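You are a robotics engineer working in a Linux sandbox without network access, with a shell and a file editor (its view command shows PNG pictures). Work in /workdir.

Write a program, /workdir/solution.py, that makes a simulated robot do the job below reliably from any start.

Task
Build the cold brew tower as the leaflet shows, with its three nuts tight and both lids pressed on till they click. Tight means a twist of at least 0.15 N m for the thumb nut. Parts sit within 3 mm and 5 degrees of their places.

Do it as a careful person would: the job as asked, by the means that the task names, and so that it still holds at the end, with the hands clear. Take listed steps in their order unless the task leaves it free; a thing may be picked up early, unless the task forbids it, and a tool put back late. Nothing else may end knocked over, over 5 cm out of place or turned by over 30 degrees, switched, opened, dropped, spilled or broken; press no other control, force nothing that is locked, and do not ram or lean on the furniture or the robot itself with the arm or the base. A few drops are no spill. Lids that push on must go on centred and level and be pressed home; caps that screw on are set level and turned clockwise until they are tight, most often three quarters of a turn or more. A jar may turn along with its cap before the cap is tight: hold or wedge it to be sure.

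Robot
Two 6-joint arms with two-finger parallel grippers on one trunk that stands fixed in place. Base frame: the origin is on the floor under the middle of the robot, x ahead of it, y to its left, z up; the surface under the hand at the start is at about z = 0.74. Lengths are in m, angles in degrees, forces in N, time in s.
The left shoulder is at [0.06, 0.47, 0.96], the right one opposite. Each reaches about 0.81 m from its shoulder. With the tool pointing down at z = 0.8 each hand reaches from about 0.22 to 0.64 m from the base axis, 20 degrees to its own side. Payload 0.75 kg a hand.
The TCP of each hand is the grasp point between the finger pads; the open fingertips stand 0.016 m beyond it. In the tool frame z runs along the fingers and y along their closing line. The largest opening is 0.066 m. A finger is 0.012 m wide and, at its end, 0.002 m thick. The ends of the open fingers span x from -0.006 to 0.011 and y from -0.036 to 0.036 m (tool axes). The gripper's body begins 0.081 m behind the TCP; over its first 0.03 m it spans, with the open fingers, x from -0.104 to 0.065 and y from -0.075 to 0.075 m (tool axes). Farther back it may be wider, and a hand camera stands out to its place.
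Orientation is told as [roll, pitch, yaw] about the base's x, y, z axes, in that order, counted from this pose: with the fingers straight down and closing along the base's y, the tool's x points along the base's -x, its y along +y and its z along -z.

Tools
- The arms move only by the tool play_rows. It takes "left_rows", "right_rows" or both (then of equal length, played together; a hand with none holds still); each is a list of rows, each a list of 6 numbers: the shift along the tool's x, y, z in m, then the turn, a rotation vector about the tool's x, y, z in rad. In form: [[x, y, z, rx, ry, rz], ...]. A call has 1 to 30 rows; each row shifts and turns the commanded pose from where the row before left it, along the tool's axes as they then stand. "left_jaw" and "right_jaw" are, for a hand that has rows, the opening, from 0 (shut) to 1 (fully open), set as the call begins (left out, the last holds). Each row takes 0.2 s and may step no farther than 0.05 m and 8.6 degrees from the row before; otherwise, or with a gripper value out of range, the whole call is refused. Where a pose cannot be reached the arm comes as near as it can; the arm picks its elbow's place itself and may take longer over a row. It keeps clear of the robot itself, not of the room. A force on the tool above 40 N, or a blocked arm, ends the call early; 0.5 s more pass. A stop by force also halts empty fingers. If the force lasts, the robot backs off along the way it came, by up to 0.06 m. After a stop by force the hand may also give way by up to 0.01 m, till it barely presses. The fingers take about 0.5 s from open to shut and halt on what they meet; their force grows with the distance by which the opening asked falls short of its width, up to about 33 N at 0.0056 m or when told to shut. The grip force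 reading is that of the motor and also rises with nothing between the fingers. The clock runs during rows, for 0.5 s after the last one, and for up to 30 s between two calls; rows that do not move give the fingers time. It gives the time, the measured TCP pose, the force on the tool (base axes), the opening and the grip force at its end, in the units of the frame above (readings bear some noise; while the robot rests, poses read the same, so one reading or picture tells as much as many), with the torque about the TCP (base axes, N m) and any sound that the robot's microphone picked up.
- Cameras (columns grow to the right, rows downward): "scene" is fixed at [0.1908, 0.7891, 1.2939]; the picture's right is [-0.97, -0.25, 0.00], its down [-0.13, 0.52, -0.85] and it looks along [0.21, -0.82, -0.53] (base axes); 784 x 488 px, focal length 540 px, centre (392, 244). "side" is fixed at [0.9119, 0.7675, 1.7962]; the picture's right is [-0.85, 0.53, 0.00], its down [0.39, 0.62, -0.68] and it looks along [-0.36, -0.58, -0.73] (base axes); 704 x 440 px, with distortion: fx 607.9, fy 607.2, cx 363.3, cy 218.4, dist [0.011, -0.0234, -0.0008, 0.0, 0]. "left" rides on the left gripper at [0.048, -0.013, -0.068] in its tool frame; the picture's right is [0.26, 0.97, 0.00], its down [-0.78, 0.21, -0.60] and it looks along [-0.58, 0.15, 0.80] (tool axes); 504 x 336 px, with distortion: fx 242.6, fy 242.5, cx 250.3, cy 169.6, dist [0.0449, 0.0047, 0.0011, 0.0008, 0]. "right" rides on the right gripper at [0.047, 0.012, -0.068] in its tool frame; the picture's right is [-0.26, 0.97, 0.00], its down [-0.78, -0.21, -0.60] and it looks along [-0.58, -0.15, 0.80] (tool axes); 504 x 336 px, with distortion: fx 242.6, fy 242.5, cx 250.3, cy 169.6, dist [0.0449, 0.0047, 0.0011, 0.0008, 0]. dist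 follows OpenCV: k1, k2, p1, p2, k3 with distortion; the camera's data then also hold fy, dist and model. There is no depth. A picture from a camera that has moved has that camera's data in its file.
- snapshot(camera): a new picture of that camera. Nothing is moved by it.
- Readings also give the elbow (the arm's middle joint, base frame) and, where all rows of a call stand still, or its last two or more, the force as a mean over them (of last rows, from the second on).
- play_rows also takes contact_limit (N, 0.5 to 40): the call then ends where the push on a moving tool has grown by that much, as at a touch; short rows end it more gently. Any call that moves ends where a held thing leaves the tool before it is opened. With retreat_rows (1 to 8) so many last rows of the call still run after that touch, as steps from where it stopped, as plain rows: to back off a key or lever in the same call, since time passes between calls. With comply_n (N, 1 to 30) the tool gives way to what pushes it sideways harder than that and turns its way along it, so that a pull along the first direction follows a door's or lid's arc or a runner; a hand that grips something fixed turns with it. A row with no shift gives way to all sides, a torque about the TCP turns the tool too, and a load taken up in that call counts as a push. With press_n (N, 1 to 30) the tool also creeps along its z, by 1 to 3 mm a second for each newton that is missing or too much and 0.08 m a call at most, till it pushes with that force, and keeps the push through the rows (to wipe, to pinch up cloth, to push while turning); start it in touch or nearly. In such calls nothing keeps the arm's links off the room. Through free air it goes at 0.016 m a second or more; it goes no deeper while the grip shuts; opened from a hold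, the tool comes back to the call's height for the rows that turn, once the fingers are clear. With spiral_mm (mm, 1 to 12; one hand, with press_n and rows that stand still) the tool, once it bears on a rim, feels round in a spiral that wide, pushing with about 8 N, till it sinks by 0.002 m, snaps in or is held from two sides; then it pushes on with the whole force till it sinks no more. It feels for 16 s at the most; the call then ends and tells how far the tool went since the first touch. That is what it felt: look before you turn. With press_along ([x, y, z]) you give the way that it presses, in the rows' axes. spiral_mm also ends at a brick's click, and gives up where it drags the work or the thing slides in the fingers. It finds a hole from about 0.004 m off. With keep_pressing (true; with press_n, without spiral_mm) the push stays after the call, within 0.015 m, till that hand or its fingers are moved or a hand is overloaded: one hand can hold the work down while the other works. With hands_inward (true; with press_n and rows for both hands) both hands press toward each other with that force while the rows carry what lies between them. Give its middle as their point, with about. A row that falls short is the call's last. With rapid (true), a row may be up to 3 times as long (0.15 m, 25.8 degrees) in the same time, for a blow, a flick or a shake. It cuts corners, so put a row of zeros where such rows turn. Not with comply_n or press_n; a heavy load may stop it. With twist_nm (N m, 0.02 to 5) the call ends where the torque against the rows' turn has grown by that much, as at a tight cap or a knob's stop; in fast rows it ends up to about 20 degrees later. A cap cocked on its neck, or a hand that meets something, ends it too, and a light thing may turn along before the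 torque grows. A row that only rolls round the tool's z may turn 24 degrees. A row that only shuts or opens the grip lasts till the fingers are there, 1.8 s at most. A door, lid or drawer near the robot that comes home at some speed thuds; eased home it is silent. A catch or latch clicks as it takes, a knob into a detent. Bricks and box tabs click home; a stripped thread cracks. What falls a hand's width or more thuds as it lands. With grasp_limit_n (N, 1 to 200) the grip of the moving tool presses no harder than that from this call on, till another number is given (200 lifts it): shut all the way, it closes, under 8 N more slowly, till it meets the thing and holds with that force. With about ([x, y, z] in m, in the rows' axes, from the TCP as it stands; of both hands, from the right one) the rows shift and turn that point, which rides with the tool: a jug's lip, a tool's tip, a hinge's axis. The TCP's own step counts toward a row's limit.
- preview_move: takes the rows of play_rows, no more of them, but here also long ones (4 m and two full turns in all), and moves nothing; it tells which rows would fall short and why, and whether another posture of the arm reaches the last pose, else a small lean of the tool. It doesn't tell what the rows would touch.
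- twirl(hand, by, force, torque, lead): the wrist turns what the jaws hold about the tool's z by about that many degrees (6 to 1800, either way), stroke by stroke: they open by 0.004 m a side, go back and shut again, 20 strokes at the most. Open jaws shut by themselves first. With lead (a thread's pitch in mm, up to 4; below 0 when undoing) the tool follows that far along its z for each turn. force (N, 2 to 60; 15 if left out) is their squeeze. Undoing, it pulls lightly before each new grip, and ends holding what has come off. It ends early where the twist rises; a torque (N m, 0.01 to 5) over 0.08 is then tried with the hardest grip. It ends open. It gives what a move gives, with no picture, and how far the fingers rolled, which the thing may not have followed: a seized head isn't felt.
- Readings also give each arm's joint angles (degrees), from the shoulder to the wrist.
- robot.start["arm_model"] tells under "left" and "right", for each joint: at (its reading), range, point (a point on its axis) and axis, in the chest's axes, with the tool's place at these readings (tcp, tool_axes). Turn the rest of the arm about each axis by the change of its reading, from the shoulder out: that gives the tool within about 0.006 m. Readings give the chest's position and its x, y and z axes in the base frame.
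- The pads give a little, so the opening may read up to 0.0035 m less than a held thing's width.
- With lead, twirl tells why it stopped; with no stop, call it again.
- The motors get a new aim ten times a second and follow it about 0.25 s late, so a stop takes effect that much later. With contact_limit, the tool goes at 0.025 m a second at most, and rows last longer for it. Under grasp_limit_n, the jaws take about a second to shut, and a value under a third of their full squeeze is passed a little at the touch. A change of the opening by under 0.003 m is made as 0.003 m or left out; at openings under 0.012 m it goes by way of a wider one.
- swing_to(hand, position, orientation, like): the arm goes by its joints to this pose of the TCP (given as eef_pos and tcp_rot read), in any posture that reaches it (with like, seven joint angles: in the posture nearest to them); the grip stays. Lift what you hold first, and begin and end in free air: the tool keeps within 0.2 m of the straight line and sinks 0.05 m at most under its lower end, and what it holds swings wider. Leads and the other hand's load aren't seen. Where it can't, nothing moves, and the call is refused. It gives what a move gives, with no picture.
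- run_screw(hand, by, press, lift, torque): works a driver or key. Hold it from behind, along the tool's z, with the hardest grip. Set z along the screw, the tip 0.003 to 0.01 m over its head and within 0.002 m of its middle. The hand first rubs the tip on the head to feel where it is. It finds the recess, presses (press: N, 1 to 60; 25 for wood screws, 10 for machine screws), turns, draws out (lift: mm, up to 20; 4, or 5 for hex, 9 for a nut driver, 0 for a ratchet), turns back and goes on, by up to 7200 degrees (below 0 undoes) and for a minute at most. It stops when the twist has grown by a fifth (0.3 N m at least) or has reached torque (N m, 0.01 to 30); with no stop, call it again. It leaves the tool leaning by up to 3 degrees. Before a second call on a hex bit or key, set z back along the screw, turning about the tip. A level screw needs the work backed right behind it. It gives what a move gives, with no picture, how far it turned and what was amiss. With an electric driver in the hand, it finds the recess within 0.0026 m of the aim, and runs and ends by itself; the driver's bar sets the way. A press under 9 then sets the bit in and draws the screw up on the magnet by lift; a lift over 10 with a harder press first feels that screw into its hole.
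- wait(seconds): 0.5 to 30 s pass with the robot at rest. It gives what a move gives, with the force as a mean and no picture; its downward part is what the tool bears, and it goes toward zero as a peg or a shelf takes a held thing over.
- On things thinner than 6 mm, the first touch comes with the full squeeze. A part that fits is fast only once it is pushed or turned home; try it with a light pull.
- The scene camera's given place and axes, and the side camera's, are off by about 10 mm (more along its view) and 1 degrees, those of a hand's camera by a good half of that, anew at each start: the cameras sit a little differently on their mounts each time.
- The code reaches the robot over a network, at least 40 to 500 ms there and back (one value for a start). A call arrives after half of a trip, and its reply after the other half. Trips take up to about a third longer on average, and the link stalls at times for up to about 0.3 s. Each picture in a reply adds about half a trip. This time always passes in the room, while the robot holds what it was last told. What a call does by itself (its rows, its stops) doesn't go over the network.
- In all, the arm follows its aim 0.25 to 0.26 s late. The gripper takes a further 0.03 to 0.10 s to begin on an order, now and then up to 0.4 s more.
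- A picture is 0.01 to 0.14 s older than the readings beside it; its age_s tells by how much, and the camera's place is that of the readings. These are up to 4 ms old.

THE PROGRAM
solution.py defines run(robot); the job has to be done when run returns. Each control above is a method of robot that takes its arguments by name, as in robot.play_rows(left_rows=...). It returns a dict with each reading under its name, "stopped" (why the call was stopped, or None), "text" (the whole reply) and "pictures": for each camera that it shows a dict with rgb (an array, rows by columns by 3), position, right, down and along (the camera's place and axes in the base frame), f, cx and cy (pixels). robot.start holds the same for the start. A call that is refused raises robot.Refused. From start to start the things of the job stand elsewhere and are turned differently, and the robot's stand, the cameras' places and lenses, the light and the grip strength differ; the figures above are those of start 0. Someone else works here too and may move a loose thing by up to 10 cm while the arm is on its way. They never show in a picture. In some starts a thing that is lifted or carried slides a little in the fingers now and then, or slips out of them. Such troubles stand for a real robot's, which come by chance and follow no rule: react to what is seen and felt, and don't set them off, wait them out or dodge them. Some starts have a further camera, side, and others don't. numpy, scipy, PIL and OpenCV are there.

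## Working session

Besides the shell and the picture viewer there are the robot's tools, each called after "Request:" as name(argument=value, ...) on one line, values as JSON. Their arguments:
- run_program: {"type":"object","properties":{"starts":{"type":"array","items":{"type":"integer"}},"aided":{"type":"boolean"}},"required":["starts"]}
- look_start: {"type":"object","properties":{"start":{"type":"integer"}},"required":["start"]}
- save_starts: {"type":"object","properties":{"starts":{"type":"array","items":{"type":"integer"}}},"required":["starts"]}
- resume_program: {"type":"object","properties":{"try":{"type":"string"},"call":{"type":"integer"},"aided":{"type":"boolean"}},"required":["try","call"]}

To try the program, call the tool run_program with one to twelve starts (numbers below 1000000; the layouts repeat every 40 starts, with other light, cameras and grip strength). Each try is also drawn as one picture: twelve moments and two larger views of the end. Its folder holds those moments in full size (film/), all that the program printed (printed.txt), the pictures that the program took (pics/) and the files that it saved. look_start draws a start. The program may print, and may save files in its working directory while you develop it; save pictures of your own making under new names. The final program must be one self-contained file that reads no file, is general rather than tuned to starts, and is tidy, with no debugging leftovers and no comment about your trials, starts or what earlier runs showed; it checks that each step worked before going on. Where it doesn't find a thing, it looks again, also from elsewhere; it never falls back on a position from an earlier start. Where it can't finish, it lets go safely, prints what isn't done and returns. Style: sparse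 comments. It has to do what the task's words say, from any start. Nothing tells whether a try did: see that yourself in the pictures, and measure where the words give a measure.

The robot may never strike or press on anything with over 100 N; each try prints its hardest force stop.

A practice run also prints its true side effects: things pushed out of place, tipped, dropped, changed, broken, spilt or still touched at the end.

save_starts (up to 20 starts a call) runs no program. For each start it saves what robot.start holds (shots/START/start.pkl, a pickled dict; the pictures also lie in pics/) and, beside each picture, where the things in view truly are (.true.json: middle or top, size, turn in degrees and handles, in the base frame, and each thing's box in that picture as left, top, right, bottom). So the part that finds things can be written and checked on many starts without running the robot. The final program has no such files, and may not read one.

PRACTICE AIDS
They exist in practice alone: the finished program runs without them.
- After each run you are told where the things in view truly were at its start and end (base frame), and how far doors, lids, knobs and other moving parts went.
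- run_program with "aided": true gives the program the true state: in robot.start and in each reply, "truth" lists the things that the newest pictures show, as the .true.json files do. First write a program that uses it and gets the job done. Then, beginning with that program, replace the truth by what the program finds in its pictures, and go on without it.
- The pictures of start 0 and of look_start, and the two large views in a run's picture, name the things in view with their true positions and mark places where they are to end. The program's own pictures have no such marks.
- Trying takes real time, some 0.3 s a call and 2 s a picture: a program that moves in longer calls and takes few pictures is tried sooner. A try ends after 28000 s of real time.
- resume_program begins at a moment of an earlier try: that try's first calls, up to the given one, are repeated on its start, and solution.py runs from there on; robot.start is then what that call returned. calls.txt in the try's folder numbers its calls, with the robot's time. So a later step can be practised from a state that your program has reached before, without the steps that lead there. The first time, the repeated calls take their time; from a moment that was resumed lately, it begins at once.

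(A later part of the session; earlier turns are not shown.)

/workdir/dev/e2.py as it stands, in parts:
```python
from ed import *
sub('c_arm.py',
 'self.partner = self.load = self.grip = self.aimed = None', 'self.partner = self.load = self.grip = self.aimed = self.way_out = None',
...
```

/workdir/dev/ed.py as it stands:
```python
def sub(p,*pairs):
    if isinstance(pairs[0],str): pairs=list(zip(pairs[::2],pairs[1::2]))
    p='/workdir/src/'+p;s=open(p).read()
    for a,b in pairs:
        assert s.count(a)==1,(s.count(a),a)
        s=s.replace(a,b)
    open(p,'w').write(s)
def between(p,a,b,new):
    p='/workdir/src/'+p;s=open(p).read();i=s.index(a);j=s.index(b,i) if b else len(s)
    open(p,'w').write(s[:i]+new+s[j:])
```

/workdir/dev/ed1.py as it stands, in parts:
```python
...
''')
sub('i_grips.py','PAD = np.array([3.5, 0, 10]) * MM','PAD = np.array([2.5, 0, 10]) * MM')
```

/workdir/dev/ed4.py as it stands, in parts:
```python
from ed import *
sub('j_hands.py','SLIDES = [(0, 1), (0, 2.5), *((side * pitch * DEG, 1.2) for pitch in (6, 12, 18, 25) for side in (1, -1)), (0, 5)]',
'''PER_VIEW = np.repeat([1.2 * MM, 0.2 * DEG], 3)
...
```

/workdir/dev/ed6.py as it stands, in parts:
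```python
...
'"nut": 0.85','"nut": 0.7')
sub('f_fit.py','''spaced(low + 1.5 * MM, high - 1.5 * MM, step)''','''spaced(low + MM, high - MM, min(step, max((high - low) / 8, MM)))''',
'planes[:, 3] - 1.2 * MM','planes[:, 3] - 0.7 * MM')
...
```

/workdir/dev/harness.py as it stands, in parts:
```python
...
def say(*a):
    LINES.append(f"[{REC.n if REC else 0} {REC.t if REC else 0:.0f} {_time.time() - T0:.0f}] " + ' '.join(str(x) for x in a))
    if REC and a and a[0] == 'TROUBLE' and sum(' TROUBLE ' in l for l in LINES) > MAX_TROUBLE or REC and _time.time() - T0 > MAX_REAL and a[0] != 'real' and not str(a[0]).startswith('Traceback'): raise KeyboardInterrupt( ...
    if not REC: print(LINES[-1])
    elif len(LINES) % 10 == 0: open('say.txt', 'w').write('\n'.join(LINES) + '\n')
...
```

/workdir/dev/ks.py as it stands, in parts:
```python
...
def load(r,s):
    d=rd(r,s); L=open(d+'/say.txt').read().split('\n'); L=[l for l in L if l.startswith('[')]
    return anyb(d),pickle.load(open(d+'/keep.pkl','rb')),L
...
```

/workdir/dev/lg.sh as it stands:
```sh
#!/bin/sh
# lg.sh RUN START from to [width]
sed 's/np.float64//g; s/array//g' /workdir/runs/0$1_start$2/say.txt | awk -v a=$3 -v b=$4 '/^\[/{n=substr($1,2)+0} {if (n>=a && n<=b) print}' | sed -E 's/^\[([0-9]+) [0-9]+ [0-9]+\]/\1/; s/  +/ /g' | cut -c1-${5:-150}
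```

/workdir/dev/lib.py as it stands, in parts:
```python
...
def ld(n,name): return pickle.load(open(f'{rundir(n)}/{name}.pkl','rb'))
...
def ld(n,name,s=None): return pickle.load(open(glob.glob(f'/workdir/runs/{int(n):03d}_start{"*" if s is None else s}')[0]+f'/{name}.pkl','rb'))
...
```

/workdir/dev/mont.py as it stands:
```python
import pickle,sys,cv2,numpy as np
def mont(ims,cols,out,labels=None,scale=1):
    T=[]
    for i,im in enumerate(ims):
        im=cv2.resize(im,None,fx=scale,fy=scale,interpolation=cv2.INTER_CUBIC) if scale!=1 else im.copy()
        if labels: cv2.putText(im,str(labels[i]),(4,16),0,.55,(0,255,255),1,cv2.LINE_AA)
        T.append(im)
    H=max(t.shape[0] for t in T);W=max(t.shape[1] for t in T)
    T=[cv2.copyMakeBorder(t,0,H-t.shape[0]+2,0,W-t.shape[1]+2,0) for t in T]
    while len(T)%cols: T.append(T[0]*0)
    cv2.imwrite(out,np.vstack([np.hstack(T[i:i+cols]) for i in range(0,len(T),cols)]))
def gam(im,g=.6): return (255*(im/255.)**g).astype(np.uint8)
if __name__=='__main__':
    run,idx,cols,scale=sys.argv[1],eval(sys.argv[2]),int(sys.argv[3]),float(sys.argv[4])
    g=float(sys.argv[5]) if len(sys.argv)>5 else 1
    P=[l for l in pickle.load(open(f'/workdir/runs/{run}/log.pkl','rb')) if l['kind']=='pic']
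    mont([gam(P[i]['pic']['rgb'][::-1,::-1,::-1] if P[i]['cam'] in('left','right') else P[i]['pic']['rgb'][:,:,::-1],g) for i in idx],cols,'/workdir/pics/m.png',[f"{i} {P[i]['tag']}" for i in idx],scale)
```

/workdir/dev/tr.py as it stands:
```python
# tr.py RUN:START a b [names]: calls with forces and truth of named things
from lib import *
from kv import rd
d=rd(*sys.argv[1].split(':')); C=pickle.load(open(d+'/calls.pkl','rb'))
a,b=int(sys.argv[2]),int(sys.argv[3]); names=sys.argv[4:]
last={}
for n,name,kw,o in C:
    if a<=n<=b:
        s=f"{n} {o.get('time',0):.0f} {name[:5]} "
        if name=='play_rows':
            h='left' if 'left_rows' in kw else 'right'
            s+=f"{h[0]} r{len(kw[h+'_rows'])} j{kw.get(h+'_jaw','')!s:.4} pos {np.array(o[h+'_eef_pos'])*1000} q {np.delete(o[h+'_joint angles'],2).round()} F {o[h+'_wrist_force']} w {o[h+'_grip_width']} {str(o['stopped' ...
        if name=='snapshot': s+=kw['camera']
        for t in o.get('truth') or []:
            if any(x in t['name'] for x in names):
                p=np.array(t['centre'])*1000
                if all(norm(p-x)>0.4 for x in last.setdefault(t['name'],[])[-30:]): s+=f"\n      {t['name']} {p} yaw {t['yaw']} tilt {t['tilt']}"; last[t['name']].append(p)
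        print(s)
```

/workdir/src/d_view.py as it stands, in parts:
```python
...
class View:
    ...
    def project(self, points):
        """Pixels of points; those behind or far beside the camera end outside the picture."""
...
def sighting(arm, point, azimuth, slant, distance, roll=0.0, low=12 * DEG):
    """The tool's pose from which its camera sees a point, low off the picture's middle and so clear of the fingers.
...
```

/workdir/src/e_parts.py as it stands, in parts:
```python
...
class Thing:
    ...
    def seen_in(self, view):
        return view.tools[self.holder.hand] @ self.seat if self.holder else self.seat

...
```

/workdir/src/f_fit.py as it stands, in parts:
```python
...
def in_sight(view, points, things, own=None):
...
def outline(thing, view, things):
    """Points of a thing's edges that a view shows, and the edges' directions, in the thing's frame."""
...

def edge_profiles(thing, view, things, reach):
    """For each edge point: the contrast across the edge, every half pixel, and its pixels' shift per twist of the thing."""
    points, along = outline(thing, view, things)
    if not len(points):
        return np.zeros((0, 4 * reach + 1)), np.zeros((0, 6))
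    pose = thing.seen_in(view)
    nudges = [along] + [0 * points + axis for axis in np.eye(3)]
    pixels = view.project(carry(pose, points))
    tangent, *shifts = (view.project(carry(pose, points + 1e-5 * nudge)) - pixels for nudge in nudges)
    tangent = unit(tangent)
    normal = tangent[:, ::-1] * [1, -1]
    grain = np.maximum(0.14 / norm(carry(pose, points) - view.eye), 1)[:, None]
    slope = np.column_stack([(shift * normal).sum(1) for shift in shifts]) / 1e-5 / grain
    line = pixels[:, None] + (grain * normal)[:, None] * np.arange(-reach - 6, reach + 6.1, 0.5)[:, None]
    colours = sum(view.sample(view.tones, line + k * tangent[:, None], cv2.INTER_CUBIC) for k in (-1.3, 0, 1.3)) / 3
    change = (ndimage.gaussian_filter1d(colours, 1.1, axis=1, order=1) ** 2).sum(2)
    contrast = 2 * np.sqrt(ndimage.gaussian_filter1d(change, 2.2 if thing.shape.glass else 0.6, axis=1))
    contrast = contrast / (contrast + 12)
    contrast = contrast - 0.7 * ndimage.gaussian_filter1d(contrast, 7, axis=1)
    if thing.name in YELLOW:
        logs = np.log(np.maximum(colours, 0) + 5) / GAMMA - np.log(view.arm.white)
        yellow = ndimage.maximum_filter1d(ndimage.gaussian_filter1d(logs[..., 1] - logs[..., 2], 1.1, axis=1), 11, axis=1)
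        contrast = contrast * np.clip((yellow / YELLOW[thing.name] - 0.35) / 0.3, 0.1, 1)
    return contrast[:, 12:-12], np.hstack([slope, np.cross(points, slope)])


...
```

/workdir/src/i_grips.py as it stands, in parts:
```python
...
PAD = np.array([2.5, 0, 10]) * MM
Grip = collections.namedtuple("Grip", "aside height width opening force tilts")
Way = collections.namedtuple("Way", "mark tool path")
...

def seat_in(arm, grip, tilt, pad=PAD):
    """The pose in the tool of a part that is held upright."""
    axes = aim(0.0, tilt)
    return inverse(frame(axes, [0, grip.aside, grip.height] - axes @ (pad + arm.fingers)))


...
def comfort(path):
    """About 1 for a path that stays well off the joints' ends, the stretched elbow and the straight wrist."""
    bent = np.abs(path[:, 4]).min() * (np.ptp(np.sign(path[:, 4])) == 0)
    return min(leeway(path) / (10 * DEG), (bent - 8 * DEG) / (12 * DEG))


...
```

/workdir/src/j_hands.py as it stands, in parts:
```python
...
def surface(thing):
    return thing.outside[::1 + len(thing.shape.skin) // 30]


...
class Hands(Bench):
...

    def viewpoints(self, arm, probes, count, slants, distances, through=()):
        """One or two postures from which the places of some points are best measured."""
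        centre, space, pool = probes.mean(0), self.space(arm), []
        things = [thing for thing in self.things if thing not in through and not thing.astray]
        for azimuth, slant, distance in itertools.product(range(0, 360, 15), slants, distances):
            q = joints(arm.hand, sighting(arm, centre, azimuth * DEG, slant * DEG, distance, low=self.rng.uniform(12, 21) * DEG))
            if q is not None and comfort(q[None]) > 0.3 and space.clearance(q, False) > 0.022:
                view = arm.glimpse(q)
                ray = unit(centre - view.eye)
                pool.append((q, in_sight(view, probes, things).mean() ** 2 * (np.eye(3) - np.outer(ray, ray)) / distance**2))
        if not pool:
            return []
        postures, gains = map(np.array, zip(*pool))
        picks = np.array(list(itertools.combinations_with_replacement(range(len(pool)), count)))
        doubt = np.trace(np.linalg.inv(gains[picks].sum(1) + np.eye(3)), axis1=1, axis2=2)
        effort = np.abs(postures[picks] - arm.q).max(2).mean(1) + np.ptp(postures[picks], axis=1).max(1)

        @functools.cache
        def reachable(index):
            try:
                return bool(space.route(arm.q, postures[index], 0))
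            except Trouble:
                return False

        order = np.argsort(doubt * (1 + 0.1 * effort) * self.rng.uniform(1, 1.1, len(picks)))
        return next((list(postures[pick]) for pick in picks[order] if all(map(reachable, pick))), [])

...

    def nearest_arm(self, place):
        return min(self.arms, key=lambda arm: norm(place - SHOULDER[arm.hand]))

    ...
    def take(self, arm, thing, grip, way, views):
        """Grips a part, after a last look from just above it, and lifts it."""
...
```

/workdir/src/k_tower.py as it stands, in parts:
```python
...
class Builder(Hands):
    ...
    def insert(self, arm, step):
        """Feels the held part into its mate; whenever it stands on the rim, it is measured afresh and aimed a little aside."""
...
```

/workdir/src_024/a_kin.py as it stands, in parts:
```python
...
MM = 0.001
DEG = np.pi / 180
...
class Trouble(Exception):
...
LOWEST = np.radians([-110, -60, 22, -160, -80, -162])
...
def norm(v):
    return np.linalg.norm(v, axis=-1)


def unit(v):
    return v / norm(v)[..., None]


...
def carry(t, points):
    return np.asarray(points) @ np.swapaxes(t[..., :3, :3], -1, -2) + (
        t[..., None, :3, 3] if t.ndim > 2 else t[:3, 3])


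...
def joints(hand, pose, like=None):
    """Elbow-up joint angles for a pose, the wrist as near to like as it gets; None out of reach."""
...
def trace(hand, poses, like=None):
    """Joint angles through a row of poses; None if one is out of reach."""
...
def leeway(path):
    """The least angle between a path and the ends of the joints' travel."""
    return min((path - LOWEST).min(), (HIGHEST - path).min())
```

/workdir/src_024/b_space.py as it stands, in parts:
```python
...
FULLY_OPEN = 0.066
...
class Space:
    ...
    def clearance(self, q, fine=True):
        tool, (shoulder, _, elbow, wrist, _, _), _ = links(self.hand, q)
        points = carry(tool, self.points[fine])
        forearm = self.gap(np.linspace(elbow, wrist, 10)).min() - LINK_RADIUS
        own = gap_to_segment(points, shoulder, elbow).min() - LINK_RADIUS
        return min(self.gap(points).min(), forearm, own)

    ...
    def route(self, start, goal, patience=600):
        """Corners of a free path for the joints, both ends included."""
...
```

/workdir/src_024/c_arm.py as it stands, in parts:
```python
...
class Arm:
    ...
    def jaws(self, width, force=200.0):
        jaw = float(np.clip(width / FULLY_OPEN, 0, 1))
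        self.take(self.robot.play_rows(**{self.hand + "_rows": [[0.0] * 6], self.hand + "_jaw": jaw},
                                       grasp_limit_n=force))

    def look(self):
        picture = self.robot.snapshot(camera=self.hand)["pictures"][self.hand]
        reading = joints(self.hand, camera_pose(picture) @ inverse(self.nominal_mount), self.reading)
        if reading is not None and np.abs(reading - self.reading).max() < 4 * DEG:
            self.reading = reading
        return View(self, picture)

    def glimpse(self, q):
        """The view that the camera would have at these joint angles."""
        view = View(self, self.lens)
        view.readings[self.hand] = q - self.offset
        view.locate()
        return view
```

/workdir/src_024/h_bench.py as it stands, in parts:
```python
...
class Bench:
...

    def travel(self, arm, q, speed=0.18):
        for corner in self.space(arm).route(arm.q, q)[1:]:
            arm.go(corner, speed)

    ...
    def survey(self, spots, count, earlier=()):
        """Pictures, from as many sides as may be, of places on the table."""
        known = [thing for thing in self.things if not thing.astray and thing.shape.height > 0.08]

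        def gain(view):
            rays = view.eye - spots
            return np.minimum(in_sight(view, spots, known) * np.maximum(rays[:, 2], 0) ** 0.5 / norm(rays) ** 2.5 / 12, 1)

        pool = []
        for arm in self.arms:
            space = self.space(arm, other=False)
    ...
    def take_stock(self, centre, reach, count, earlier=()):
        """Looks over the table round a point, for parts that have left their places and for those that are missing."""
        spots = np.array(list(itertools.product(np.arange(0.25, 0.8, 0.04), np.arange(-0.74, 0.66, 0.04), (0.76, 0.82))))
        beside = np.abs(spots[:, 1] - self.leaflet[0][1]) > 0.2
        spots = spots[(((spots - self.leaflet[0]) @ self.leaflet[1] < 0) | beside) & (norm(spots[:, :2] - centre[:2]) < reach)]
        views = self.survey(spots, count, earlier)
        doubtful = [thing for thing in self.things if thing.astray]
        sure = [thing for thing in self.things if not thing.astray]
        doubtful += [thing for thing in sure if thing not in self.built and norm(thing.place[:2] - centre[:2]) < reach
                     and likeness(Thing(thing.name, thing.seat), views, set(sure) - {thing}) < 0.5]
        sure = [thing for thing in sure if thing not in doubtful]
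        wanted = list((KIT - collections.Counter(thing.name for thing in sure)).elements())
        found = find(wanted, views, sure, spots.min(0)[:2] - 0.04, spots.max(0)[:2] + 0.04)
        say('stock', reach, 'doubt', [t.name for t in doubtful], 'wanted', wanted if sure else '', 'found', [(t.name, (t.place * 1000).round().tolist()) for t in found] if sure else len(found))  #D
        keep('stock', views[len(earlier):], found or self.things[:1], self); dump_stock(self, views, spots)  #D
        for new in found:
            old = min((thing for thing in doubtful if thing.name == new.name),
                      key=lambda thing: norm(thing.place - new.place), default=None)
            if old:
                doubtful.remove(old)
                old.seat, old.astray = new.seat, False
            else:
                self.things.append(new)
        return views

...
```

```bash
cd /workdir; grep -h -E " press " runs/024_start*/say.txt | cut -c1-80; sh dev/lg.sh 24 59 355 381 150 | grep -E "press|force|CHECK"; cd dev; python3 tr.py 24:59 368 381 | cut -c1-150
```

```text
[352 727 768] press right 0.88 13
[374 731 773] press right 0.89 13
[319 788 781] press right 0.65 11
[569 1098 1137] press left 0.78 13
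[518 995 1114] press left 0.66 11
[365 785 875] press right 0.77 13
[1935 4191 7724] press right 1.23 9
[313 723 740] press right 0.82 13
[396 890 946] press left 0.72 13
365 CHECK brown lid 0.86 166 [-1.3 -0.02 -0.28] [-0.35 0.56]
365 press right 0.77 13
376 force 3 [ 0.63 -0.07 1.03] [1.6 2.5 2.6] 
377 force 6 [ 0.4 -0.27 0.84] [ 0.4 -0.3 4.5] 
378 force 9 [ 0.27 -0.51 0.65] [ 0.4 -1.4 9.1] 
379 force 12 [ 0.08 -0.48 -0.34] [-0.1 -1.8 6.6] snap
381 CHECKPOINT 3
368 796 play_ l r15 j pos [ 339.7  533.9 1102.6] q [-11. -22. 105.  -2.  84.   3.] F [0.5, -0.7, -2.4] w 0.066 
369 797 play_ r r1 j0.33 pos [334.9 -95.2 923.8] q [ 46.  19.  94.  21.  60. -60.] F [0.9, 0.2, 1.1] w 0.0219 
370 799 play_ r r7 j pos [ 337.7  -92.8 1023.4] q [ 46.  15.  80.  18.  76. -52.] F [0.8, 0.4, -2.0] w 0.0219 
371 802 play_ r r14 j pos [ 332.2  -13.6 1001.5] q [  56.   46.   30.    8.  109. -115.] F [-6.3, -9.4, -3.3] w 0.0219 
372 806 play_ r r14 j pos [332.  -17.  851.1] q [  56.   46.   59.    7.   81. -121.] F [-2.3, -2.4, 0.3] w 0.0219 
373 807 play_ r r2 j pos [332.9 -15.  848.6] q [  56.   46.   59.    7.   80. -121.] F [1.1, 2.3, 0.8] w 0.0219 
374 808 play_ r r2 j pos [331.5 -15.7 850.5] q [  56.   46.   59.    7.   81. -121.] F [0.5, 0.8, -2.2] w 0.0219 
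375 809 play_ r r2 j pos [331.8 -14.5 851. ] q [  56.   46.   59.    7.   80. -121.] F [3.4, 4.5, -0.3] w 0.0219 
376 810 play_ r r3 j pos [332.1 -15.  846.3] q [  56.   46.   59.    7.   79. -121.] F [1.6, 2.5, 2.6] w 0.0219 
377 812 play_ r r3 j pos [331.9 -15.2 846.1] q [  56.   46.   60.    7.   79. -121.] F [0.4, -0.3, 4.5] w 0.0219 
378 813 play_ r r3 j pos [331.8 -15.4 845.9] q [  56.   46.   60.    7.   80. -121.] F [0.4, -1.4, 9.1] w 0.0219 
379 814 play_ r r3 j pos [331.6 -15.4 844.9] q [  56.   46.   60.    7.   79. -121.] F [-0.1, -1.8, 6.6] w 0.0219 
380 816 play_ r r4 j pos [331.4 -16.1 855.9] q [  56.   46.   59.    7.   81. -121.] F [0.5, 0.6, -2.5] w 0.0219 
381 820 play_ r r18 j pos [ 330.4  -13.8 1001.5] q [  57.   46.   30.    8.  109. -115.] F [-5.7, -9.1, -2.6] w 0.0219 
```

```bash
cd /workdir; ls runs/024_start59 | head -40; cat runs/024_start59/printed.txt | tail -5; sed -n 375,384p runs/024_start59/calls.txt | cut -c1-200; grep -rl "lean" runs/024_start*/ --include=*.txt | head; python3 - <<'F'
import pickle,sys
sys.path.insert(0,'dev')
from lib import *
C=ld(24,'calls',59)
for n,name,kw,o in C:
    if n in (379,380,381): print(n,{k:v for k,v in o.items() if k!='truth'})
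F
```

```text
calls.pkl
calls.txt
cp_0.pkl
cp_1.pkl
cp_2.pkl
cp_3.pkl
cp_4.pkl
cp_5.pkl
cp_6.pkl
film
film.png
keep.pkl
pics
printed.txt
say.txt
solution.py
ack'): raise KeyboardInterrupt('dev cap')
                                                                                                                                                                                                    ^^^^^^^^^^^^^^^^^^^^^^^^^^^^^^^^^^
KeyboardInterrupt: dev cap

[767 1626 1696] real 1696 cpu 201
375 809.3 s play_rows
376 810.5 s play_rows
377 811.8 s play_rows
378 813.1 s play_rows
379 814.4 s play_rows
380 815.9 s play_rows
381 820.2 s play_rows
382 826.5 s play_rows
383 830.7 s play_rows
384 830.9 s snapshot
runs/024_start59/say.txt
379 {'stopped': None, 'time': 814.4, 'left_eef_pos': [0.3395, 0.5349, 1.1057], 'left_tcp_rot': [1.2, -13.6, 14.5], 'left_wrist_force': [1.4, -0.8, 0.0], 'left_mean force': [1.12, -0.32, -0.16], 'left_wrist_torque': [0.01, 0.05, 0.05], 'left_grip_width': 0.066, 'left_grip_force': 0.0, 'left_joint angles': [-11.8, -22.0, 0.0, 104.5, -1.8, 84.1, 2.7], 'left_elbow': [0.004, 0.458, 1.2601], 'right_eef_pos': [0.3316, -0.0154, 0.8449], 'right_tcp_rot': [1.0, -8.8, 175.7], 'right_wrist_force': [-0.1, -1.8, 6.6], 'right_mean force': [-0.38, -1.74, 7.47], 'right_wrist_torque': [0.04, -0.03, 0.03], 'right_grip_width': 0.0219, 'right_grip_force': 0.4, 'right_joint angles': [56.5, 46.3, 0.0, 59.5, 7.2, 79.4, -121.0], 'right_elbow': [0.203, -0.255, 1.1241], "right joints allow a turn about the tool's z of": [290.0, -50.0], 'the right wrist leant on something, up to 11 N': '', 'chest position': [-0.0004, -0.0001, 0.96], 'chest axes': [[1.0, 0.0, 0.0002], [0.0, 1.0, 0.0], [-0.0002, 0.0, 1.0]], 'heard': 'snap'}
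380 {'stopped': None, 'time': 815.9, 'left_eef_pos': [0.3396, 0.5352, 1.1059], 'left_tcp_rot': [1.2, -13.6, 14.5], 'left_wrist_force': [1.1, 0.3, 0.1], 'left_mean force': [1.19, 0.15, -0.02], 'left_wrist_torque': [0.07, 0.0, 0.04], 'left_grip_width': 0.066, 'left_grip_force': 0.0, 'left_joint angles': [-11.8, -22.0, 0.0, 104.5, -1.8, 84.1, 2.7], 'left_elbow': [0.004, 0.458, 1.2601], 'right_eef_pos': [0.3314, -0.0161, 0.8559], 'right_tcp_rot': [1.3, -8.7, 175.7], 'right_wrist_force': [0.5, 0.6, -2.5], 'right_mean force': [0.31, -0.28, -2.86], 'right_wrist_torque': [0.07, -0.07, 0.05], 'right_grip_width': 0.0219, 'right_grip_force': 0.1, 'right_joint angles': [56.5, 45.7, 0.0, 58.6, 7.0, 81.2, -120.7], 'right_elbow': [0.2009, -0.2558, 1.127], "right joints allow a turn about the tool's z of": [290.0, -50.0], 'the right wrist leant on something, up to 7 N': '', 'chest position': [-0.0002, -0.0001, 0.96], 'chest axes': [[1.0, 0.0, 0.0], [0.0, 1.0, 0.0], [0.0, 0.0, 1.0]]}
381 {'stopped': None, 'time': 820.2, 'left_eef_pos': [0.3395, 0.5353, 1.1062], 'left_tcp_rot': [1.2, -13.7, 14.5], 'left_wrist_force': [1.8, -0.4, -0.2], 'left_mean force': [1.03, -0.41, -0.24], 'left_wrist_torque': [0.0, 0.01, 0.05], 'left_grip_width': 0.066, 'left_grip_force': 0.0, 'left_joint angles': [-11.8, -22.1, 0.0, 104.4, -1.8, 84.1, 2.7], 'left_elbow': [0.004, 0.458, 1.2601], 'right_eef_pos': [0.3304, -0.0138, 1.0015], 'right_tcp_rot': [1.3, -9.0, 173.7], 'right_wrist_force': [-5.7, -9.1, -2.6], 'right_mean force': [-5.65, -8.83, -2.98], 'right_wrist_torque': [0.09, 0.03, 0.07], 'right_grip_width': 0.0219, 'right_grip_force': 0.1, 'right_joint angles': [56.6, 45.9, 0.0, 30.0, 7.8, 109.2, -115.0], 'right_elbow': [0.201, -0.2551, 1.126], "right joints allow a turn about the tool's z of": [290.0, -60.0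], 'chest position': [-0.0002, -0.0001, 0.96], 'chest axes': [[1.0, 0.0, 0.0], [0.0, 1.0, 0.0], [0.0, 0.0, 1.0]]}
```

```bash
cd /workdir/dev; python3 - <<'F'
from ed import *
between('f_fit.py','def edge_profiles(','    colours = sum(view.sample', '''def edge_points(thing, view, things):
    """For each edge point: its pixel, the edge's direction, a step across it, and the steps per twist of the thing."""
    points, along = outline(thing, view, things)
    pose = thing.seen_in(view)
    nudges = [along] + [0 * points + axis for axis in np.eye(3)]
    pixels = view.project(carry(pose, points))
    tangent, *shifts = (view.project(carry(pose, points + 1e-5 * nudge)) - pixels for nudge in nudges)
    tangent = unit(tangent)
    normal = tangent[:, ::-1] * [1, -1]
    grain = np.maximum(0.14 / norm(carry(pose, points) - view.eye), 1)[:, None]
    slope = np.column_stack([(shift * normal).sum(1) for shift in shifts]) / 1e-5 / grain
    return pixels, tangent, grain * normal, np.hstack([slope, np.cross(points, slope)])


def edge_profiles(thing, view, things, reach):
    """For each edge point: the contrast across the edge, every half step, and the steps per twist of the thing."""
    pixels, tangent, across, slopes = edge_points(thing, view, things)
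    if not len(pixels):
        return np.zeros((0, 4 * reach + 1)), slopes
    line = pixels[:, None] + across[:, None] * np.arange(-reach - 6, reach + 6.1, 0.5)[:, None]
''')
sub('f_fit.py','    return contrast[:, 12:-12], np.hstack([slope, np.cross(points, slope)])','    return contrast[:, 12:-12], slopes')

# ---- grips
between('i_grips.py','Grip = collections','def seat_in','''Grip = collections.namedtuple("Grip", "aside height width opening force tilts worth", defaults=[0] * 7)
Way = collections.namedtuple("Way", "mark tool path")


def grips(aside, height, width, opening, force, tilts, worth=1.0):
    """Ways to hold a part: where the pads' middle lies from its axis and above its foot, and the jaws' widths, in mm."""
    return [Grip(side * MM, height * MM, width * MM, opening * MM, force, np.radians(tilts), worth) for side in {aside, -aside}]


GRIPS = {"coaster": grips(0, 12, 58.4, 66, 12, range(30, 56, 5)),
         "beaker": grips(23.5, 56, 3, 16, 15, range(50, 61, 5)) + grips(0, 52, 50, 64, 12, range(70, 81, 5)),
         "brown lid": grips(15.5, 18, 21, 29, 20, range(9, 14)) + grips(0, 15, 51.8, 66, 15, (20, 35, 50)),
         "cup": grips(0, 57, 46, 60, 12, range(60, 81, 5)) + grips(21.5, 60, 3, 16, 15, range(50, 61, 5)),
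         "filter": grips(0, 57, 12.6, 30, 15, range(20, 71, 10)),
         "sleeve": grips(0, 84, 18, 36, 20, range(35, 76, 10)),
         "shelf": (grips(42, 4, 52, 66, 200, (5, 15, 25)) + grips(42, 4, 52, 66, 200, (35, 40), 0.8)
                   + grips(42, 8.5, 52, 66, 200, (10, 25, 40), 0.4)),
         "nut": grips(0, 10.2, 25, 42, 15, range(0, 51, 10)),
         "tank": grips(0, 60, 58, 66, 12, range(20, 66, 10)),
         "pale lid": grips(0, 15, 59.8, 66, 20, range(15, 56, 10)),
         "needle": grips(0, 86, 16, 34, 15, range(20, 71, 10))}


''')
sub('i_grips.py','    return min(leeway(path) / (10 * DEG), (bent - 8 * DEG) / (12 * DEG))',
'    return min(leeway(path) / (10 * DEG), (bent - 8 * DEG) / (12 * DEG), (path[:, 2].min() - LOWEST[2]) / (18 * DEG))')

# ---- hands
between('j_hands.py','    def viewpoints(','    def nearest_arm','''    def viewpoints(self, arm, centre, count, slants, distances, gain, shun=()):
        """One or two postures whose views together leave least doubt; gain gives a view's information matrix."""
        space, pool = self.space(arm), []
        for azimuth, slant, distance in itertools.product(range(0, 360, 15), slants, distances):
            q = joints(arm.hand, sighting(arm, centre, azimuth * DEG, slant * DEG, distance, low=self.rng.uniform(12, 21) * DEG))
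            fresh = q is not None and all(np.abs(q - other).max() > 14 * DEG for other in shun)
            if fresh and comfort(q[None]) > 0.3 and space.clearance(q, False) > 0.022:
                pool.append((q, gain(arm.glimpse(q))))
        if not pool:
            return []
        postures, gains = map(np.array, zip(*pool))
        picks = np.array(list(itertools.combinations(range(len(pool)), min(count, len(pool)))))
        doubt = np.trace(np.linalg.inv(gains[picks].sum(1) + np.eye(gains.shape[1])), axis1=1, axis2=2)
        effort = np.abs(postures[picks] - arm.q).max(2).mean(1) + np.ptp(postures[picks], axis=1).max(1)

        @functools.cache
        def reachable(index):
            try:
                return bool(space.route(arm.q, postures[index], 0))
            except Trouble:
                return False

        order = np.argsort(doubt * (1 + 0.1 * effort) * self.rng.uniform(1, 1.1, len(picks)))
        say('viewpoints', len(pool), 'doubt', round(doubt[order[0]], 3), 'best', round(doubt.min(), 3)) if gains.shape[1] > 3 else 0  #D
        return next((list(postures[pick]) for pick in picks[order] if all(map(reachable, pick))), [])

    def views_from(self, arm, postures):
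        views = []
        for q in sorted(postures, key=lambda q: np.abs(q - arm.q).max()):
            if np.abs(q - arm.q).max() > 1.5 * DEG:
                self.travel(arm, q)
            else:
                arm.wait(0.8)
            views.append(arm.look())
        return views

    def watch(self, arm, thing, count, slants):
        """Views that tell where a thing is."""
        probes, others = surface(thing), set(self.known()) - {thing}

        def gain(view):
            ray = probes.mean(0) - view.eye
            return in_sight(view, probes, others).mean() ** 2 * (np.eye(3) - np.outer(unit(ray), unit(ray))) / (ray @ ray)

        arm.open_wide()
        distances = 0.11 + thing.shape.height / 2 + thing.shape.radius + np.array([0.02, 0.06, 0.12, 0.2])
        return self.views_from(arm, self.viewpoints(arm, probes.mean(0), count, slants, distances, gain))

''')
sub('c_arm.py','    def look(self):','''    def open_wide(self):
        if self.width < 0.06 and not self.load:
            self.jaws(FULLY_OPEN)

    def wait(self, seconds):
        self.take(self.robot.wait(seconds=seconds))

    def look(self):''')
sub('h_bench.py','''    def travel(self, arm, q, speed=0.18):
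''','''    def known(self):
        return [thing for thing in self.things if not thing.astray]

    def travel(self, arm, q, speed=0.18):
        if q is None:
            raise Trouble(f"out of the {arm.hand} arm's reach")
''',
'known = [thing for thing in self.things if not thing.astray and thing.shape.height > 0.08]','known = [thing for thing in self.known() if thing.shape.height > 0.08]',
'        sure = [thing for thing in self.things if not thing.astray]\n','        sure = self.known()\n')
F
grep -n "wait" /workdir/dev/fake0.py; cat /workdir/dev/fake0.py; grep -rn "'wait'" /workdir/runs/0*/say.txt | head -2; grep -l " wait" /workdir/runs/*/calls.txt | head -3
```

```text
from lib import *
import os
os.chdir('/tmp')
class Fake:
    Refused=Exception
    def __init__(s,n):
        s.start=pickle.load(open(f'/workdir/shots/{n}/start.pkl','rb'));s.t=0
        s.q={h:np.radians(np.delete(s.start[h+'_joint angles'],2))*SENSE[h] for h in SHOULDER};s.w={h:.066 for h in SHOULDER}
    def reply(s):
        o={'stopped':None,'time':s.t}
        for h,q in s.q.items():
            q=q+lag(h,q)[0];T=forward(h,q)
            o.update({h+'_joint angles':np.insert(np.degrees(q)*SENSE[h],2,0),h+'_eef_pos':T[:3,3],h+'_tcp_rot':Rotation.from_matrix(T[:3,:3]@DOWN.T).as_euler('xyz',degrees=True),h+'_grip_width':s.w[h],h+'_wrist_force':[0,0,0]})
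        return o
    def swing_to(s,hand,position,orientation,like):
        s.q[hand]=joints(hand,from_reading(position,orientation),np.radians(np.delete(like,2))*SENSE[hand]);s.t+=2;return s.reply()
    def play_rows(s,**kw):
        for h in SHOULDER:
            rows=kw.get(h+'_rows')
            if rows is None: continue
            assert 1<=len(rows)<=30
            T=forward(h,s.q[h])
            for r in np.array(rows):
                assert norm(r[:3])<=.05 and norm(r[3:])<=8.6*DEG
                T=twisted(T,r);s.q[h]=joints(h,T,s.q[h]);assert s.q[h] is not None
            s.t+=.2*len(rows)+.6
        return s.reply()
    def snapshot(s,camera): return {'pictures':s.start['pictures']}
if __name__=='__main__':
    sol.calibrate=lambda a,v,l:l;sol.save=lambda *a:0
    exec(open('/workdir/dev/'+sys.argv[1]).read(),sol.__dict__);sol.SETTLE=False
    sol.run(Fake(int(sys.argv[2])))
/workdir/runs/006_start0/calls.txt
```

```bash
cd /workdir; grep -n " wait" runs/006_start0/calls.txt | head -3; ls runs/006_start0 | head; python3 - <<'F'
import pickle,glob
for f in glob.glob('/workdir/runs/006_start0/*.pkl'):
    try:
        C=pickle.load(open(f,'rb'))
        print(f,type(C),len(C))
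        for c in C:
            if 'wait' in str(c)[:60]: print(str(c)[:1500]);break
    except Exception as e: print(f,e)
F
```

```text
3:3 3.3 s wait
4:4 4.9 s wait
18:18 33.7 s wait
calls.txt
film.png
log.pkl
printed.txt
solution.py
/workdir/runs/006_start0/log.pkl <class 'list'> 15
```

```bash
cd /workdir; python3 - <<'F'
import pickle
C=pickle.load(open('/workdir/runs/006_start0/log.pkl','rb'))
for c in C[:4]: print(str(c)[:1300]);print()
F
```

```text
{'kind': 'move', 'h': 'right', 'p': array([ 0.42, -0.33,  1.  ]), 'R': array([[-8.75797912e-01, -3.62446261e-01,  3.18764371e-01],
       [-3.40588077e-01,  9.32004672e-01,  1.23963922e-01],
       [-3.42020143e-01,  1.08790738e-17, -9.39692621e-01]]), 'kw': {}, 'o': {'stopped': None, 'text': "time: 7.0\nleft_eef_pos: [0.2666, 0.114, 1.0613]\nleft_tcp_rot: [1.2, 0.5, -0.2]\nleft_wrist_force: [-0.2, -0.5, -0.1]\nleft_wrist_torque: [-0.06, 0.01, -0.03]\nleft_grip_width: 0.066\nleft_grip_force: 0.0\nleft_joint angles: [59.9, 11.2, 0.0, 75.4, -0.1, 94.7, 59.7]\nleft_elbow: [0.118, 0.3689, 1.243]\nright_eef_pos: [0.4175, -0.3294, 0.99]\nright_tcp_rot: [0.2, -18.2, 21.4]\nright_wrist_force: [2.2, 1.0, -0.3]\nright_wrist_torque: [0.02, -0.05, -0.05]\nright_grip_width: 0.066\nright_grip_force: 0.0\nright_joint angles: [21.4, -4.8, 0.0, 111.1, 0.2, 55.6, -0.1]\nright_elbow: [0.0919, -0.458, 1.264]\nright joints allow a turn about the tool's z of: [170.0, -170.0]\nchest position: [0.0, 0.0, 0.9599]\nchest axes: [[1.0, 0.0, 0.0], [0.0, 1.0, 0.0], [0.0, 0.0, 1.0]]", 'time': 7.0, 'left_eef_pos': [0.2666, 0.114, 1.0613], 'left_tcp_rot': [1.2, 0.5, -0.2], 'left_wrist_force': [-0.2, -0.5, -0.1], 'left_wrist_torque': [-0.06, 0.01, -0.03], 'left_grip_width': 0.066, 'left_grip_force': 0.0, 'left_jo

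{'kind': 'move', 'h': 'right', 'p': array([ 0.42, -0.33,  1.  ]), 'R': array([[-8.75797912e-01, -3.62446261e-01,  3.18764371e-01],
       [-3.40588077e-01,  9.32004672e-01,  1.23963922e-01],
       [-3.42020143e-01,  1.08790738e-17, -9.39692621e-01]]), 'kw': {}, 'o': {'stopped': None, 'text': "time: 9.0\nleft_eef_pos: [0.2665, 0.114, 1.0613]\nleft_tcp_rot: [1.2, 0.5, -0.2]\nleft_wrist_force: [-0.5, 0.5, -0.1]\nleft_wrist_torque: [-0.06, -0.02, -0.03]\nleft_grip_width: 0.066\nleft_grip_force: 0.1\nleft_joint angles: [59.9, 11.2, 0.0, 75.4, -0.1, 94.8, 59.7]\nleft_elbow: [0.118, 0.3689, 1.243]\nright_eef_pos: [0.4195, -0.3331, 0.9902]\nright_tcp_rot: [0.0, -18.4, 20.8]\nright_wrist_force: [2.9, 0.9, -0.8]\nright_wrist_torque: [0.07, -0.03, 0.02]\nright_grip_width: 0.066\nright_grip_force: 0.1\nright_joint angles: [20.8, -4.9, 0.0, 111.3, 0.1, 55.3, -0.1]\nright_elbow: [0.091, -0.458, 1.264]\nright joints allow a turn about the tool's z of: [170.0, -170.0]\nchest position: [0.0, 0.0, 0.9599]\nchest axes: [[1.0, 0.0, 0.0], [0.0, 1.0, 0.0], [0.0, 0.0, 1.0]]", 'time': 9.0, 'left_eef_pos': [0.2665, 0.114, 1.0613], 'left_tcp_rot': [1.2, 0.5, -0.2], 'left_wrist_force': [-0.5, 0.5, -0.1], 'left_wrist_torque': [-0.06, -0.02, -0.03], 'left_grip_width': 0.066, 'left_grip_force': 0.1, 'left_jo

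{'kind': 'move', 'h': 'right', 'p': array([ 0.42, -0.33,  1.  ]), 'R': array([[-8.75797912e-01, -3.62446261e-01,  3.18764371e-01],
       [-3.40588077e-01,  9.32004672e-01,  1.23963922e-01],
       [-3.42020143e-01,  1.08790738e-17, -9.39692621e-01]]), 'kw': {}, 'o': {'stopped': None, 'text': "time: 11.0\nleft_eef_pos: [0.2665, 0.1139, 1.0613]\nleft_tcp_rot: [1.2, 0.5, -0.2]\nleft_wrist_force: [-0.1, 0.1, 0.0]\nleft_wrist_torque: [-0.09, 0.01, 0.0]\nleft_grip_width: 0.066\nleft_grip_force: 0.0\nleft_joint angles: [59.9, 11.2, 0.0, 75.4, -0.1, 94.8, 59.7]\nleft_elbow: [0.118, 0.3689, 1.243]\nright_eef_pos: [0.4187, -0.3325, 0.9883]\nright_tcp_rot: [-0.1, -18.0, 21.1]\nright_wrist_force: [3.7, 0.4, -1.1]\nright_wrist_torque: [0.01, -0.05, 0.07]\nright_grip_width: 0.066\nright_grip_force: 0.0\nright_joint angles: [21.0, -4.7, 0.0, 111.3, -0.1, 55.4, 0.0]\nright_elbow: [0.0929, -0.4569, 1.2642]\nright joints allow a turn about the tool's z of: [170.0, -170.0]\nchest position: [0.0, 0.0, 0.9599]\nchest axes: [[1.0, 0.0, 0.0], [0.0, 1.0, 0.0], [0.0, 0.0, 1.0]]", 'time': 11.0, 'left_eef_pos': [0.2665, 0.1139, 1.0613], 'left_tcp_rot': [1.2, 0.5, -0.2], 'left_wrist_force': [-0.1, 0.1, 0.0], 'left_wrist_torque': [-0.09, 0.01, 0.0], 'left_grip_width': 0.066, 'left_grip_force': 0.0, 'left_jo

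{'kind': 'move', 'h': 'right', 'p': array([ 0.42, -0.33,  1.  ]), 'R': array([[-8.75797912e-01, -3.62446261e-01,  3.18764371e-01],
       [-3.40588077e-01,  9.32004672e-01,  1.23963922e-01],
       [-3.42020143e-01,  1.08790738e-17, -9.39692621e-01]]), 'kw': {}, 'o': {'stopped': None, 'text': "time: 13.0\nleft_eef_pos: [0.2665, 0.1139, 1.0613]\nleft_tcp_rot: [1.2, 0.5, -0.2]\nleft_wrist_force: [0.3, 0.3, -0.3]\nleft_wrist_torque: [-0.07, -0.04, -0.02]\nleft_grip_width: 0.066\nleft_grip_force: 0.3\nleft_joint angles: [60.0, 11.2, 0.0, 75.4, -0.1, 94.8, 59.7]\nleft_elbow: [0.118, 0.3689, 1.243]\nright_eef_pos: [0.4181, -0.3315, 0.9961]\nright_tcp_rot: [0.1, -19.4, 21.2]\nright_wrist_force: [-0.4, -0.8, 0.4]\nright_wrist_torque: [0.05, -0.06, 0.01]\nright_grip_width: 0.066\nright_grip_force: 0.1\nright_joint angles: [21.1, -5.9, 0.0, 111.3, 0.2, 55.2, -0.2]\nright_elbow: [0.087, -0.46, 1.2651]\nright joints allow a turn about the tool's z of: [170.0, -170.0]\nchest position: [0.0, 0.0, 0.9599]\nchest axes: [[1.0, 0.0, 0.0], [0.0, 1.0, 0.0], [0.0, 0.0, 1.0]]", 'time': 13.0, 'left_eef_pos': [0.2665, 0.1139, 1.0613], 'left_tcp_rot': [1.2, 0.5, -0.2], 'left_wrist_force': [0.3, 0.3, -0.3], 'left_wrist_torque': [-0.07, -0.04, -0.02], 'left_grip_width': 0.066, 'left_grip_force': 0.3, 'left
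```

```bash
cd /workdir; for s in 53 54 55 56 57 58 59 60 61 62; do sed 's/np.float64//g; s/array//g' runs/024_start$s/say.txt | awk -v s=$s '/ plan /{p=$0} / grip /{print s, $1, p, $0}' | sed -E 's/\[[0-9]+ [0-9]+ [0-9]+\]//g; s/  +/ /g'; done | python3 -c "
import sys,re,numpy as np
R=[]
for l in sys.stdin:
    v=np.array(re.findall(r'\[([^\[\]]*)\]\s*$',l)[0].split(),float); R.append(v)
    if abs(v[2])>2 or np.hypot(v[0],v[1])>2.2: print(l.strip()[:170])
R=np.array(R);print(len(R),R.mean(0),R.std(0))
"; cd dev; python3 tr.py 24:55 1373 1381 | cut -c1-150
```

```text
53 [148 plan coaster right 0.56 (0.0, 30, ([ 38., 28., 121., -32., 53., 147.])) grip 56.6 [-1.31 -1.07 3.89]
53 [437 plan sleeve left 1.21 (0.0, 35, ([-41., 53., 55., 30., 49., -56.])) grip 17.2 [ 1.1 -1.14 2.23]
53 [496 plan sleeve left 1.19 (0.0, 55, ([ -44., 51., 69., 67., 52., -103.])) grip 16.4 [0.25 0.66 2.19]
53 [548 plan shelf left 1.26 (0.042, 50, ([-29., 55., 73., -56., 68., 122.])) grip 52.0 [ 0.76 -0.06 2.88]
55 [230 plan beaker right 1.23 (-0.0235, 60, ([ 1., 52., 77., 96., 30., -117.])) grip 4.3 [-0.4 -2.46 1.84]
55 [558 plan shelf left 1.27 (0.042, 50, ([-24., 52., 79., -54., 69., 127.])) grip 52.1 [-0.31 -0.28 2.46]
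55 [651 plan shelf left 0.64 (0.042, 40, ([-55., 60., 58., 47., 48., -86.])) grip 50.2 [ 0.14 -1.22 2.31]
55 [1002 plan sleeve left 1.18 (0.0, 45, ([ 4., 51., 62., -47., 76., 109.])) grip 16.7 [-0.8 -0.35 -2.45]
55 [1380 plan nut left 1.08 (0.0, 10, ([-40., 55., 59., -0., 56., 2.])) grip 24.2 [-1.32 -3.64 5.29]
56 [455 plan brown lid right 0.58 (0.0155, 9, ([ 21., 24., 120., 1., 27., -3.])) grip 15.5 [2.42 2.52 6.55]
56 [478 plan brown lid right 0.58 (0.0155, 9, ([ 21., 24., 119., 1., 27., -3.])) grip 17.8 [ 1.84 -0.96 4.55]
56 [522 plan brown lid right 0.58 (0.0155, 9, ([ 21., 24., 120., -1., 27., 4.])) grip 17.8 [ 2.37 -0.54 3.99]
56 [817 plan shelf left 1.24 (-0.042, 50, ([ -68., 37., 117., 89., 45., -145.])) grip 51.4 [ 1.44 -1.14 3.58]
58 [184 plan coaster right 0.57 (0.0, 55, ([ 53., 44., 103., -52., 72., 149.])) grip 56.6 [1.78 2.42 1.13]
58 [427 plan beaker right 1.18 (-0.0235, 60, ([ 39., 49., 83., -76., 60., 124.])) grip 6.0 [1.25 1.3 2.96]
59 [326 plan brown lid right 0.6 (0.0155, 12, ([ 44., 21., 125., -13., 43., 144.])) grip 19.5 [-1.08 -2.08 -0.26]
59 [649 plan sleeve left 1.1 (0.0, 35, ([ -29., 51., 58., 32., 87., -120.])) grip 16.5 [-1.18 0.47 -3.78]
60 [172 plan coaster right 0.57 (0.0, 55, ([ 48., 35., 134., 28., -45., -6.])) grip 57.1 [-0.33 -2.58 -1.57]
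60 [534 plan shelf left 1.27 (0.042, 50, ([-19., 50., 85., -52., 71., 133.])) grip 51.7 [ 0.83 -1.12 3.25]
60 [846 plan filter right 1.22 (0.0, 30, ([ 14., 36., 92., 21., 76., -146.])) grip 11.9 [-2.95 -0.15 -1.84]
60 [890 plan sleeve left 1.23 (0.0, 35, ([-29., 50., 61., 37., 69., -97.])) grip 16.7 [-1.08 0.82 -2.25]
60 [1179 plan nut left 1.07 (0.0, 20, ([-32., 49., 74., -11., 40., 29.])) grip 24.1 [-0.34 0.36 -2.29]
61 [342 plan sleeve left 1.21 (0.0, 45, ([-48., 54., 58., 49., 67., -97.])) grip 16.7 [ 0.96 -0.59 2.78]
61 [497 plan shelf left 1.28 (0.042, 60, ([-23., 51., 90., -63., 73., 140.])) grip 52.0 [ 1.85 -1.78 4.33]
61 [536 plan shelf left 1.28 (0.042, 60, ([-23., 51., 91., -63., 73., 141.])) grip 52.0 [ 1.55 -1.81 4.27]
61 [576 plan shelf left 1.27 (0.042, 60, ([-23., 48., 98., -68., 68., 143.])) grip 52.4 [ 1.13 -1.73 4.17]
110 [ 0.19090909 -0.13181818  0.55981818] [0.96021356 0.97197005 1.7047991 ]
1373 3089 play_ l r7 j pos [510.5  86.9 793. ] q [41. 52. 58. -2. 59. -6.] F [0.6, -0.6, 2.3] w 0.0418 
1374 0 snaps left
1375 3091 play_ l r2 j pos [511.5  86.1 784.9] q [41. 54. 58. -2. 58. -6.] F [-3.5, 2.5, 0.7] w 0.0418 
1376 3092 play_ l r2 j pos [510.8  86.5 783.8] q [41. 53. 58. -2. 58. -6.] F [7.1, -7.1, -2.3] w 0.0418 
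1377 3094 play_ l r5 j pos [510.8  86.3 770.8] q [41. 55. 59. -2. 56. -6.] F [-0.7, 0.8, 11.6] w 0.0415 
1378 3096 play_ l r2 j pos [510.8  86.3 770.8] q [41. 55. 59. -2. 56. -6.] F [-1.7, 1.4, 12.5] w 0.0415 
1379 3097 play_ l r2 j pos [510.9  86.2 770.9] q [41. 55. 59. -2. 56. -6.] F [-4.0, 3.8, 12.2] w 0.0415 
1380 3099 play_ l r1 j0.0 pos [509.1  83.  770.4] q [41. 55. 59. -2. 56. -7.] F [-5.9, 4.2, 8.5] w 0.0242 
1381 3102 play_ l r10 j pos [508.5  84.6 834.5] q [41. 49. 56. -2. 64. -6.] F [0.2, 0.5, -3.7] w 0.0242 
```

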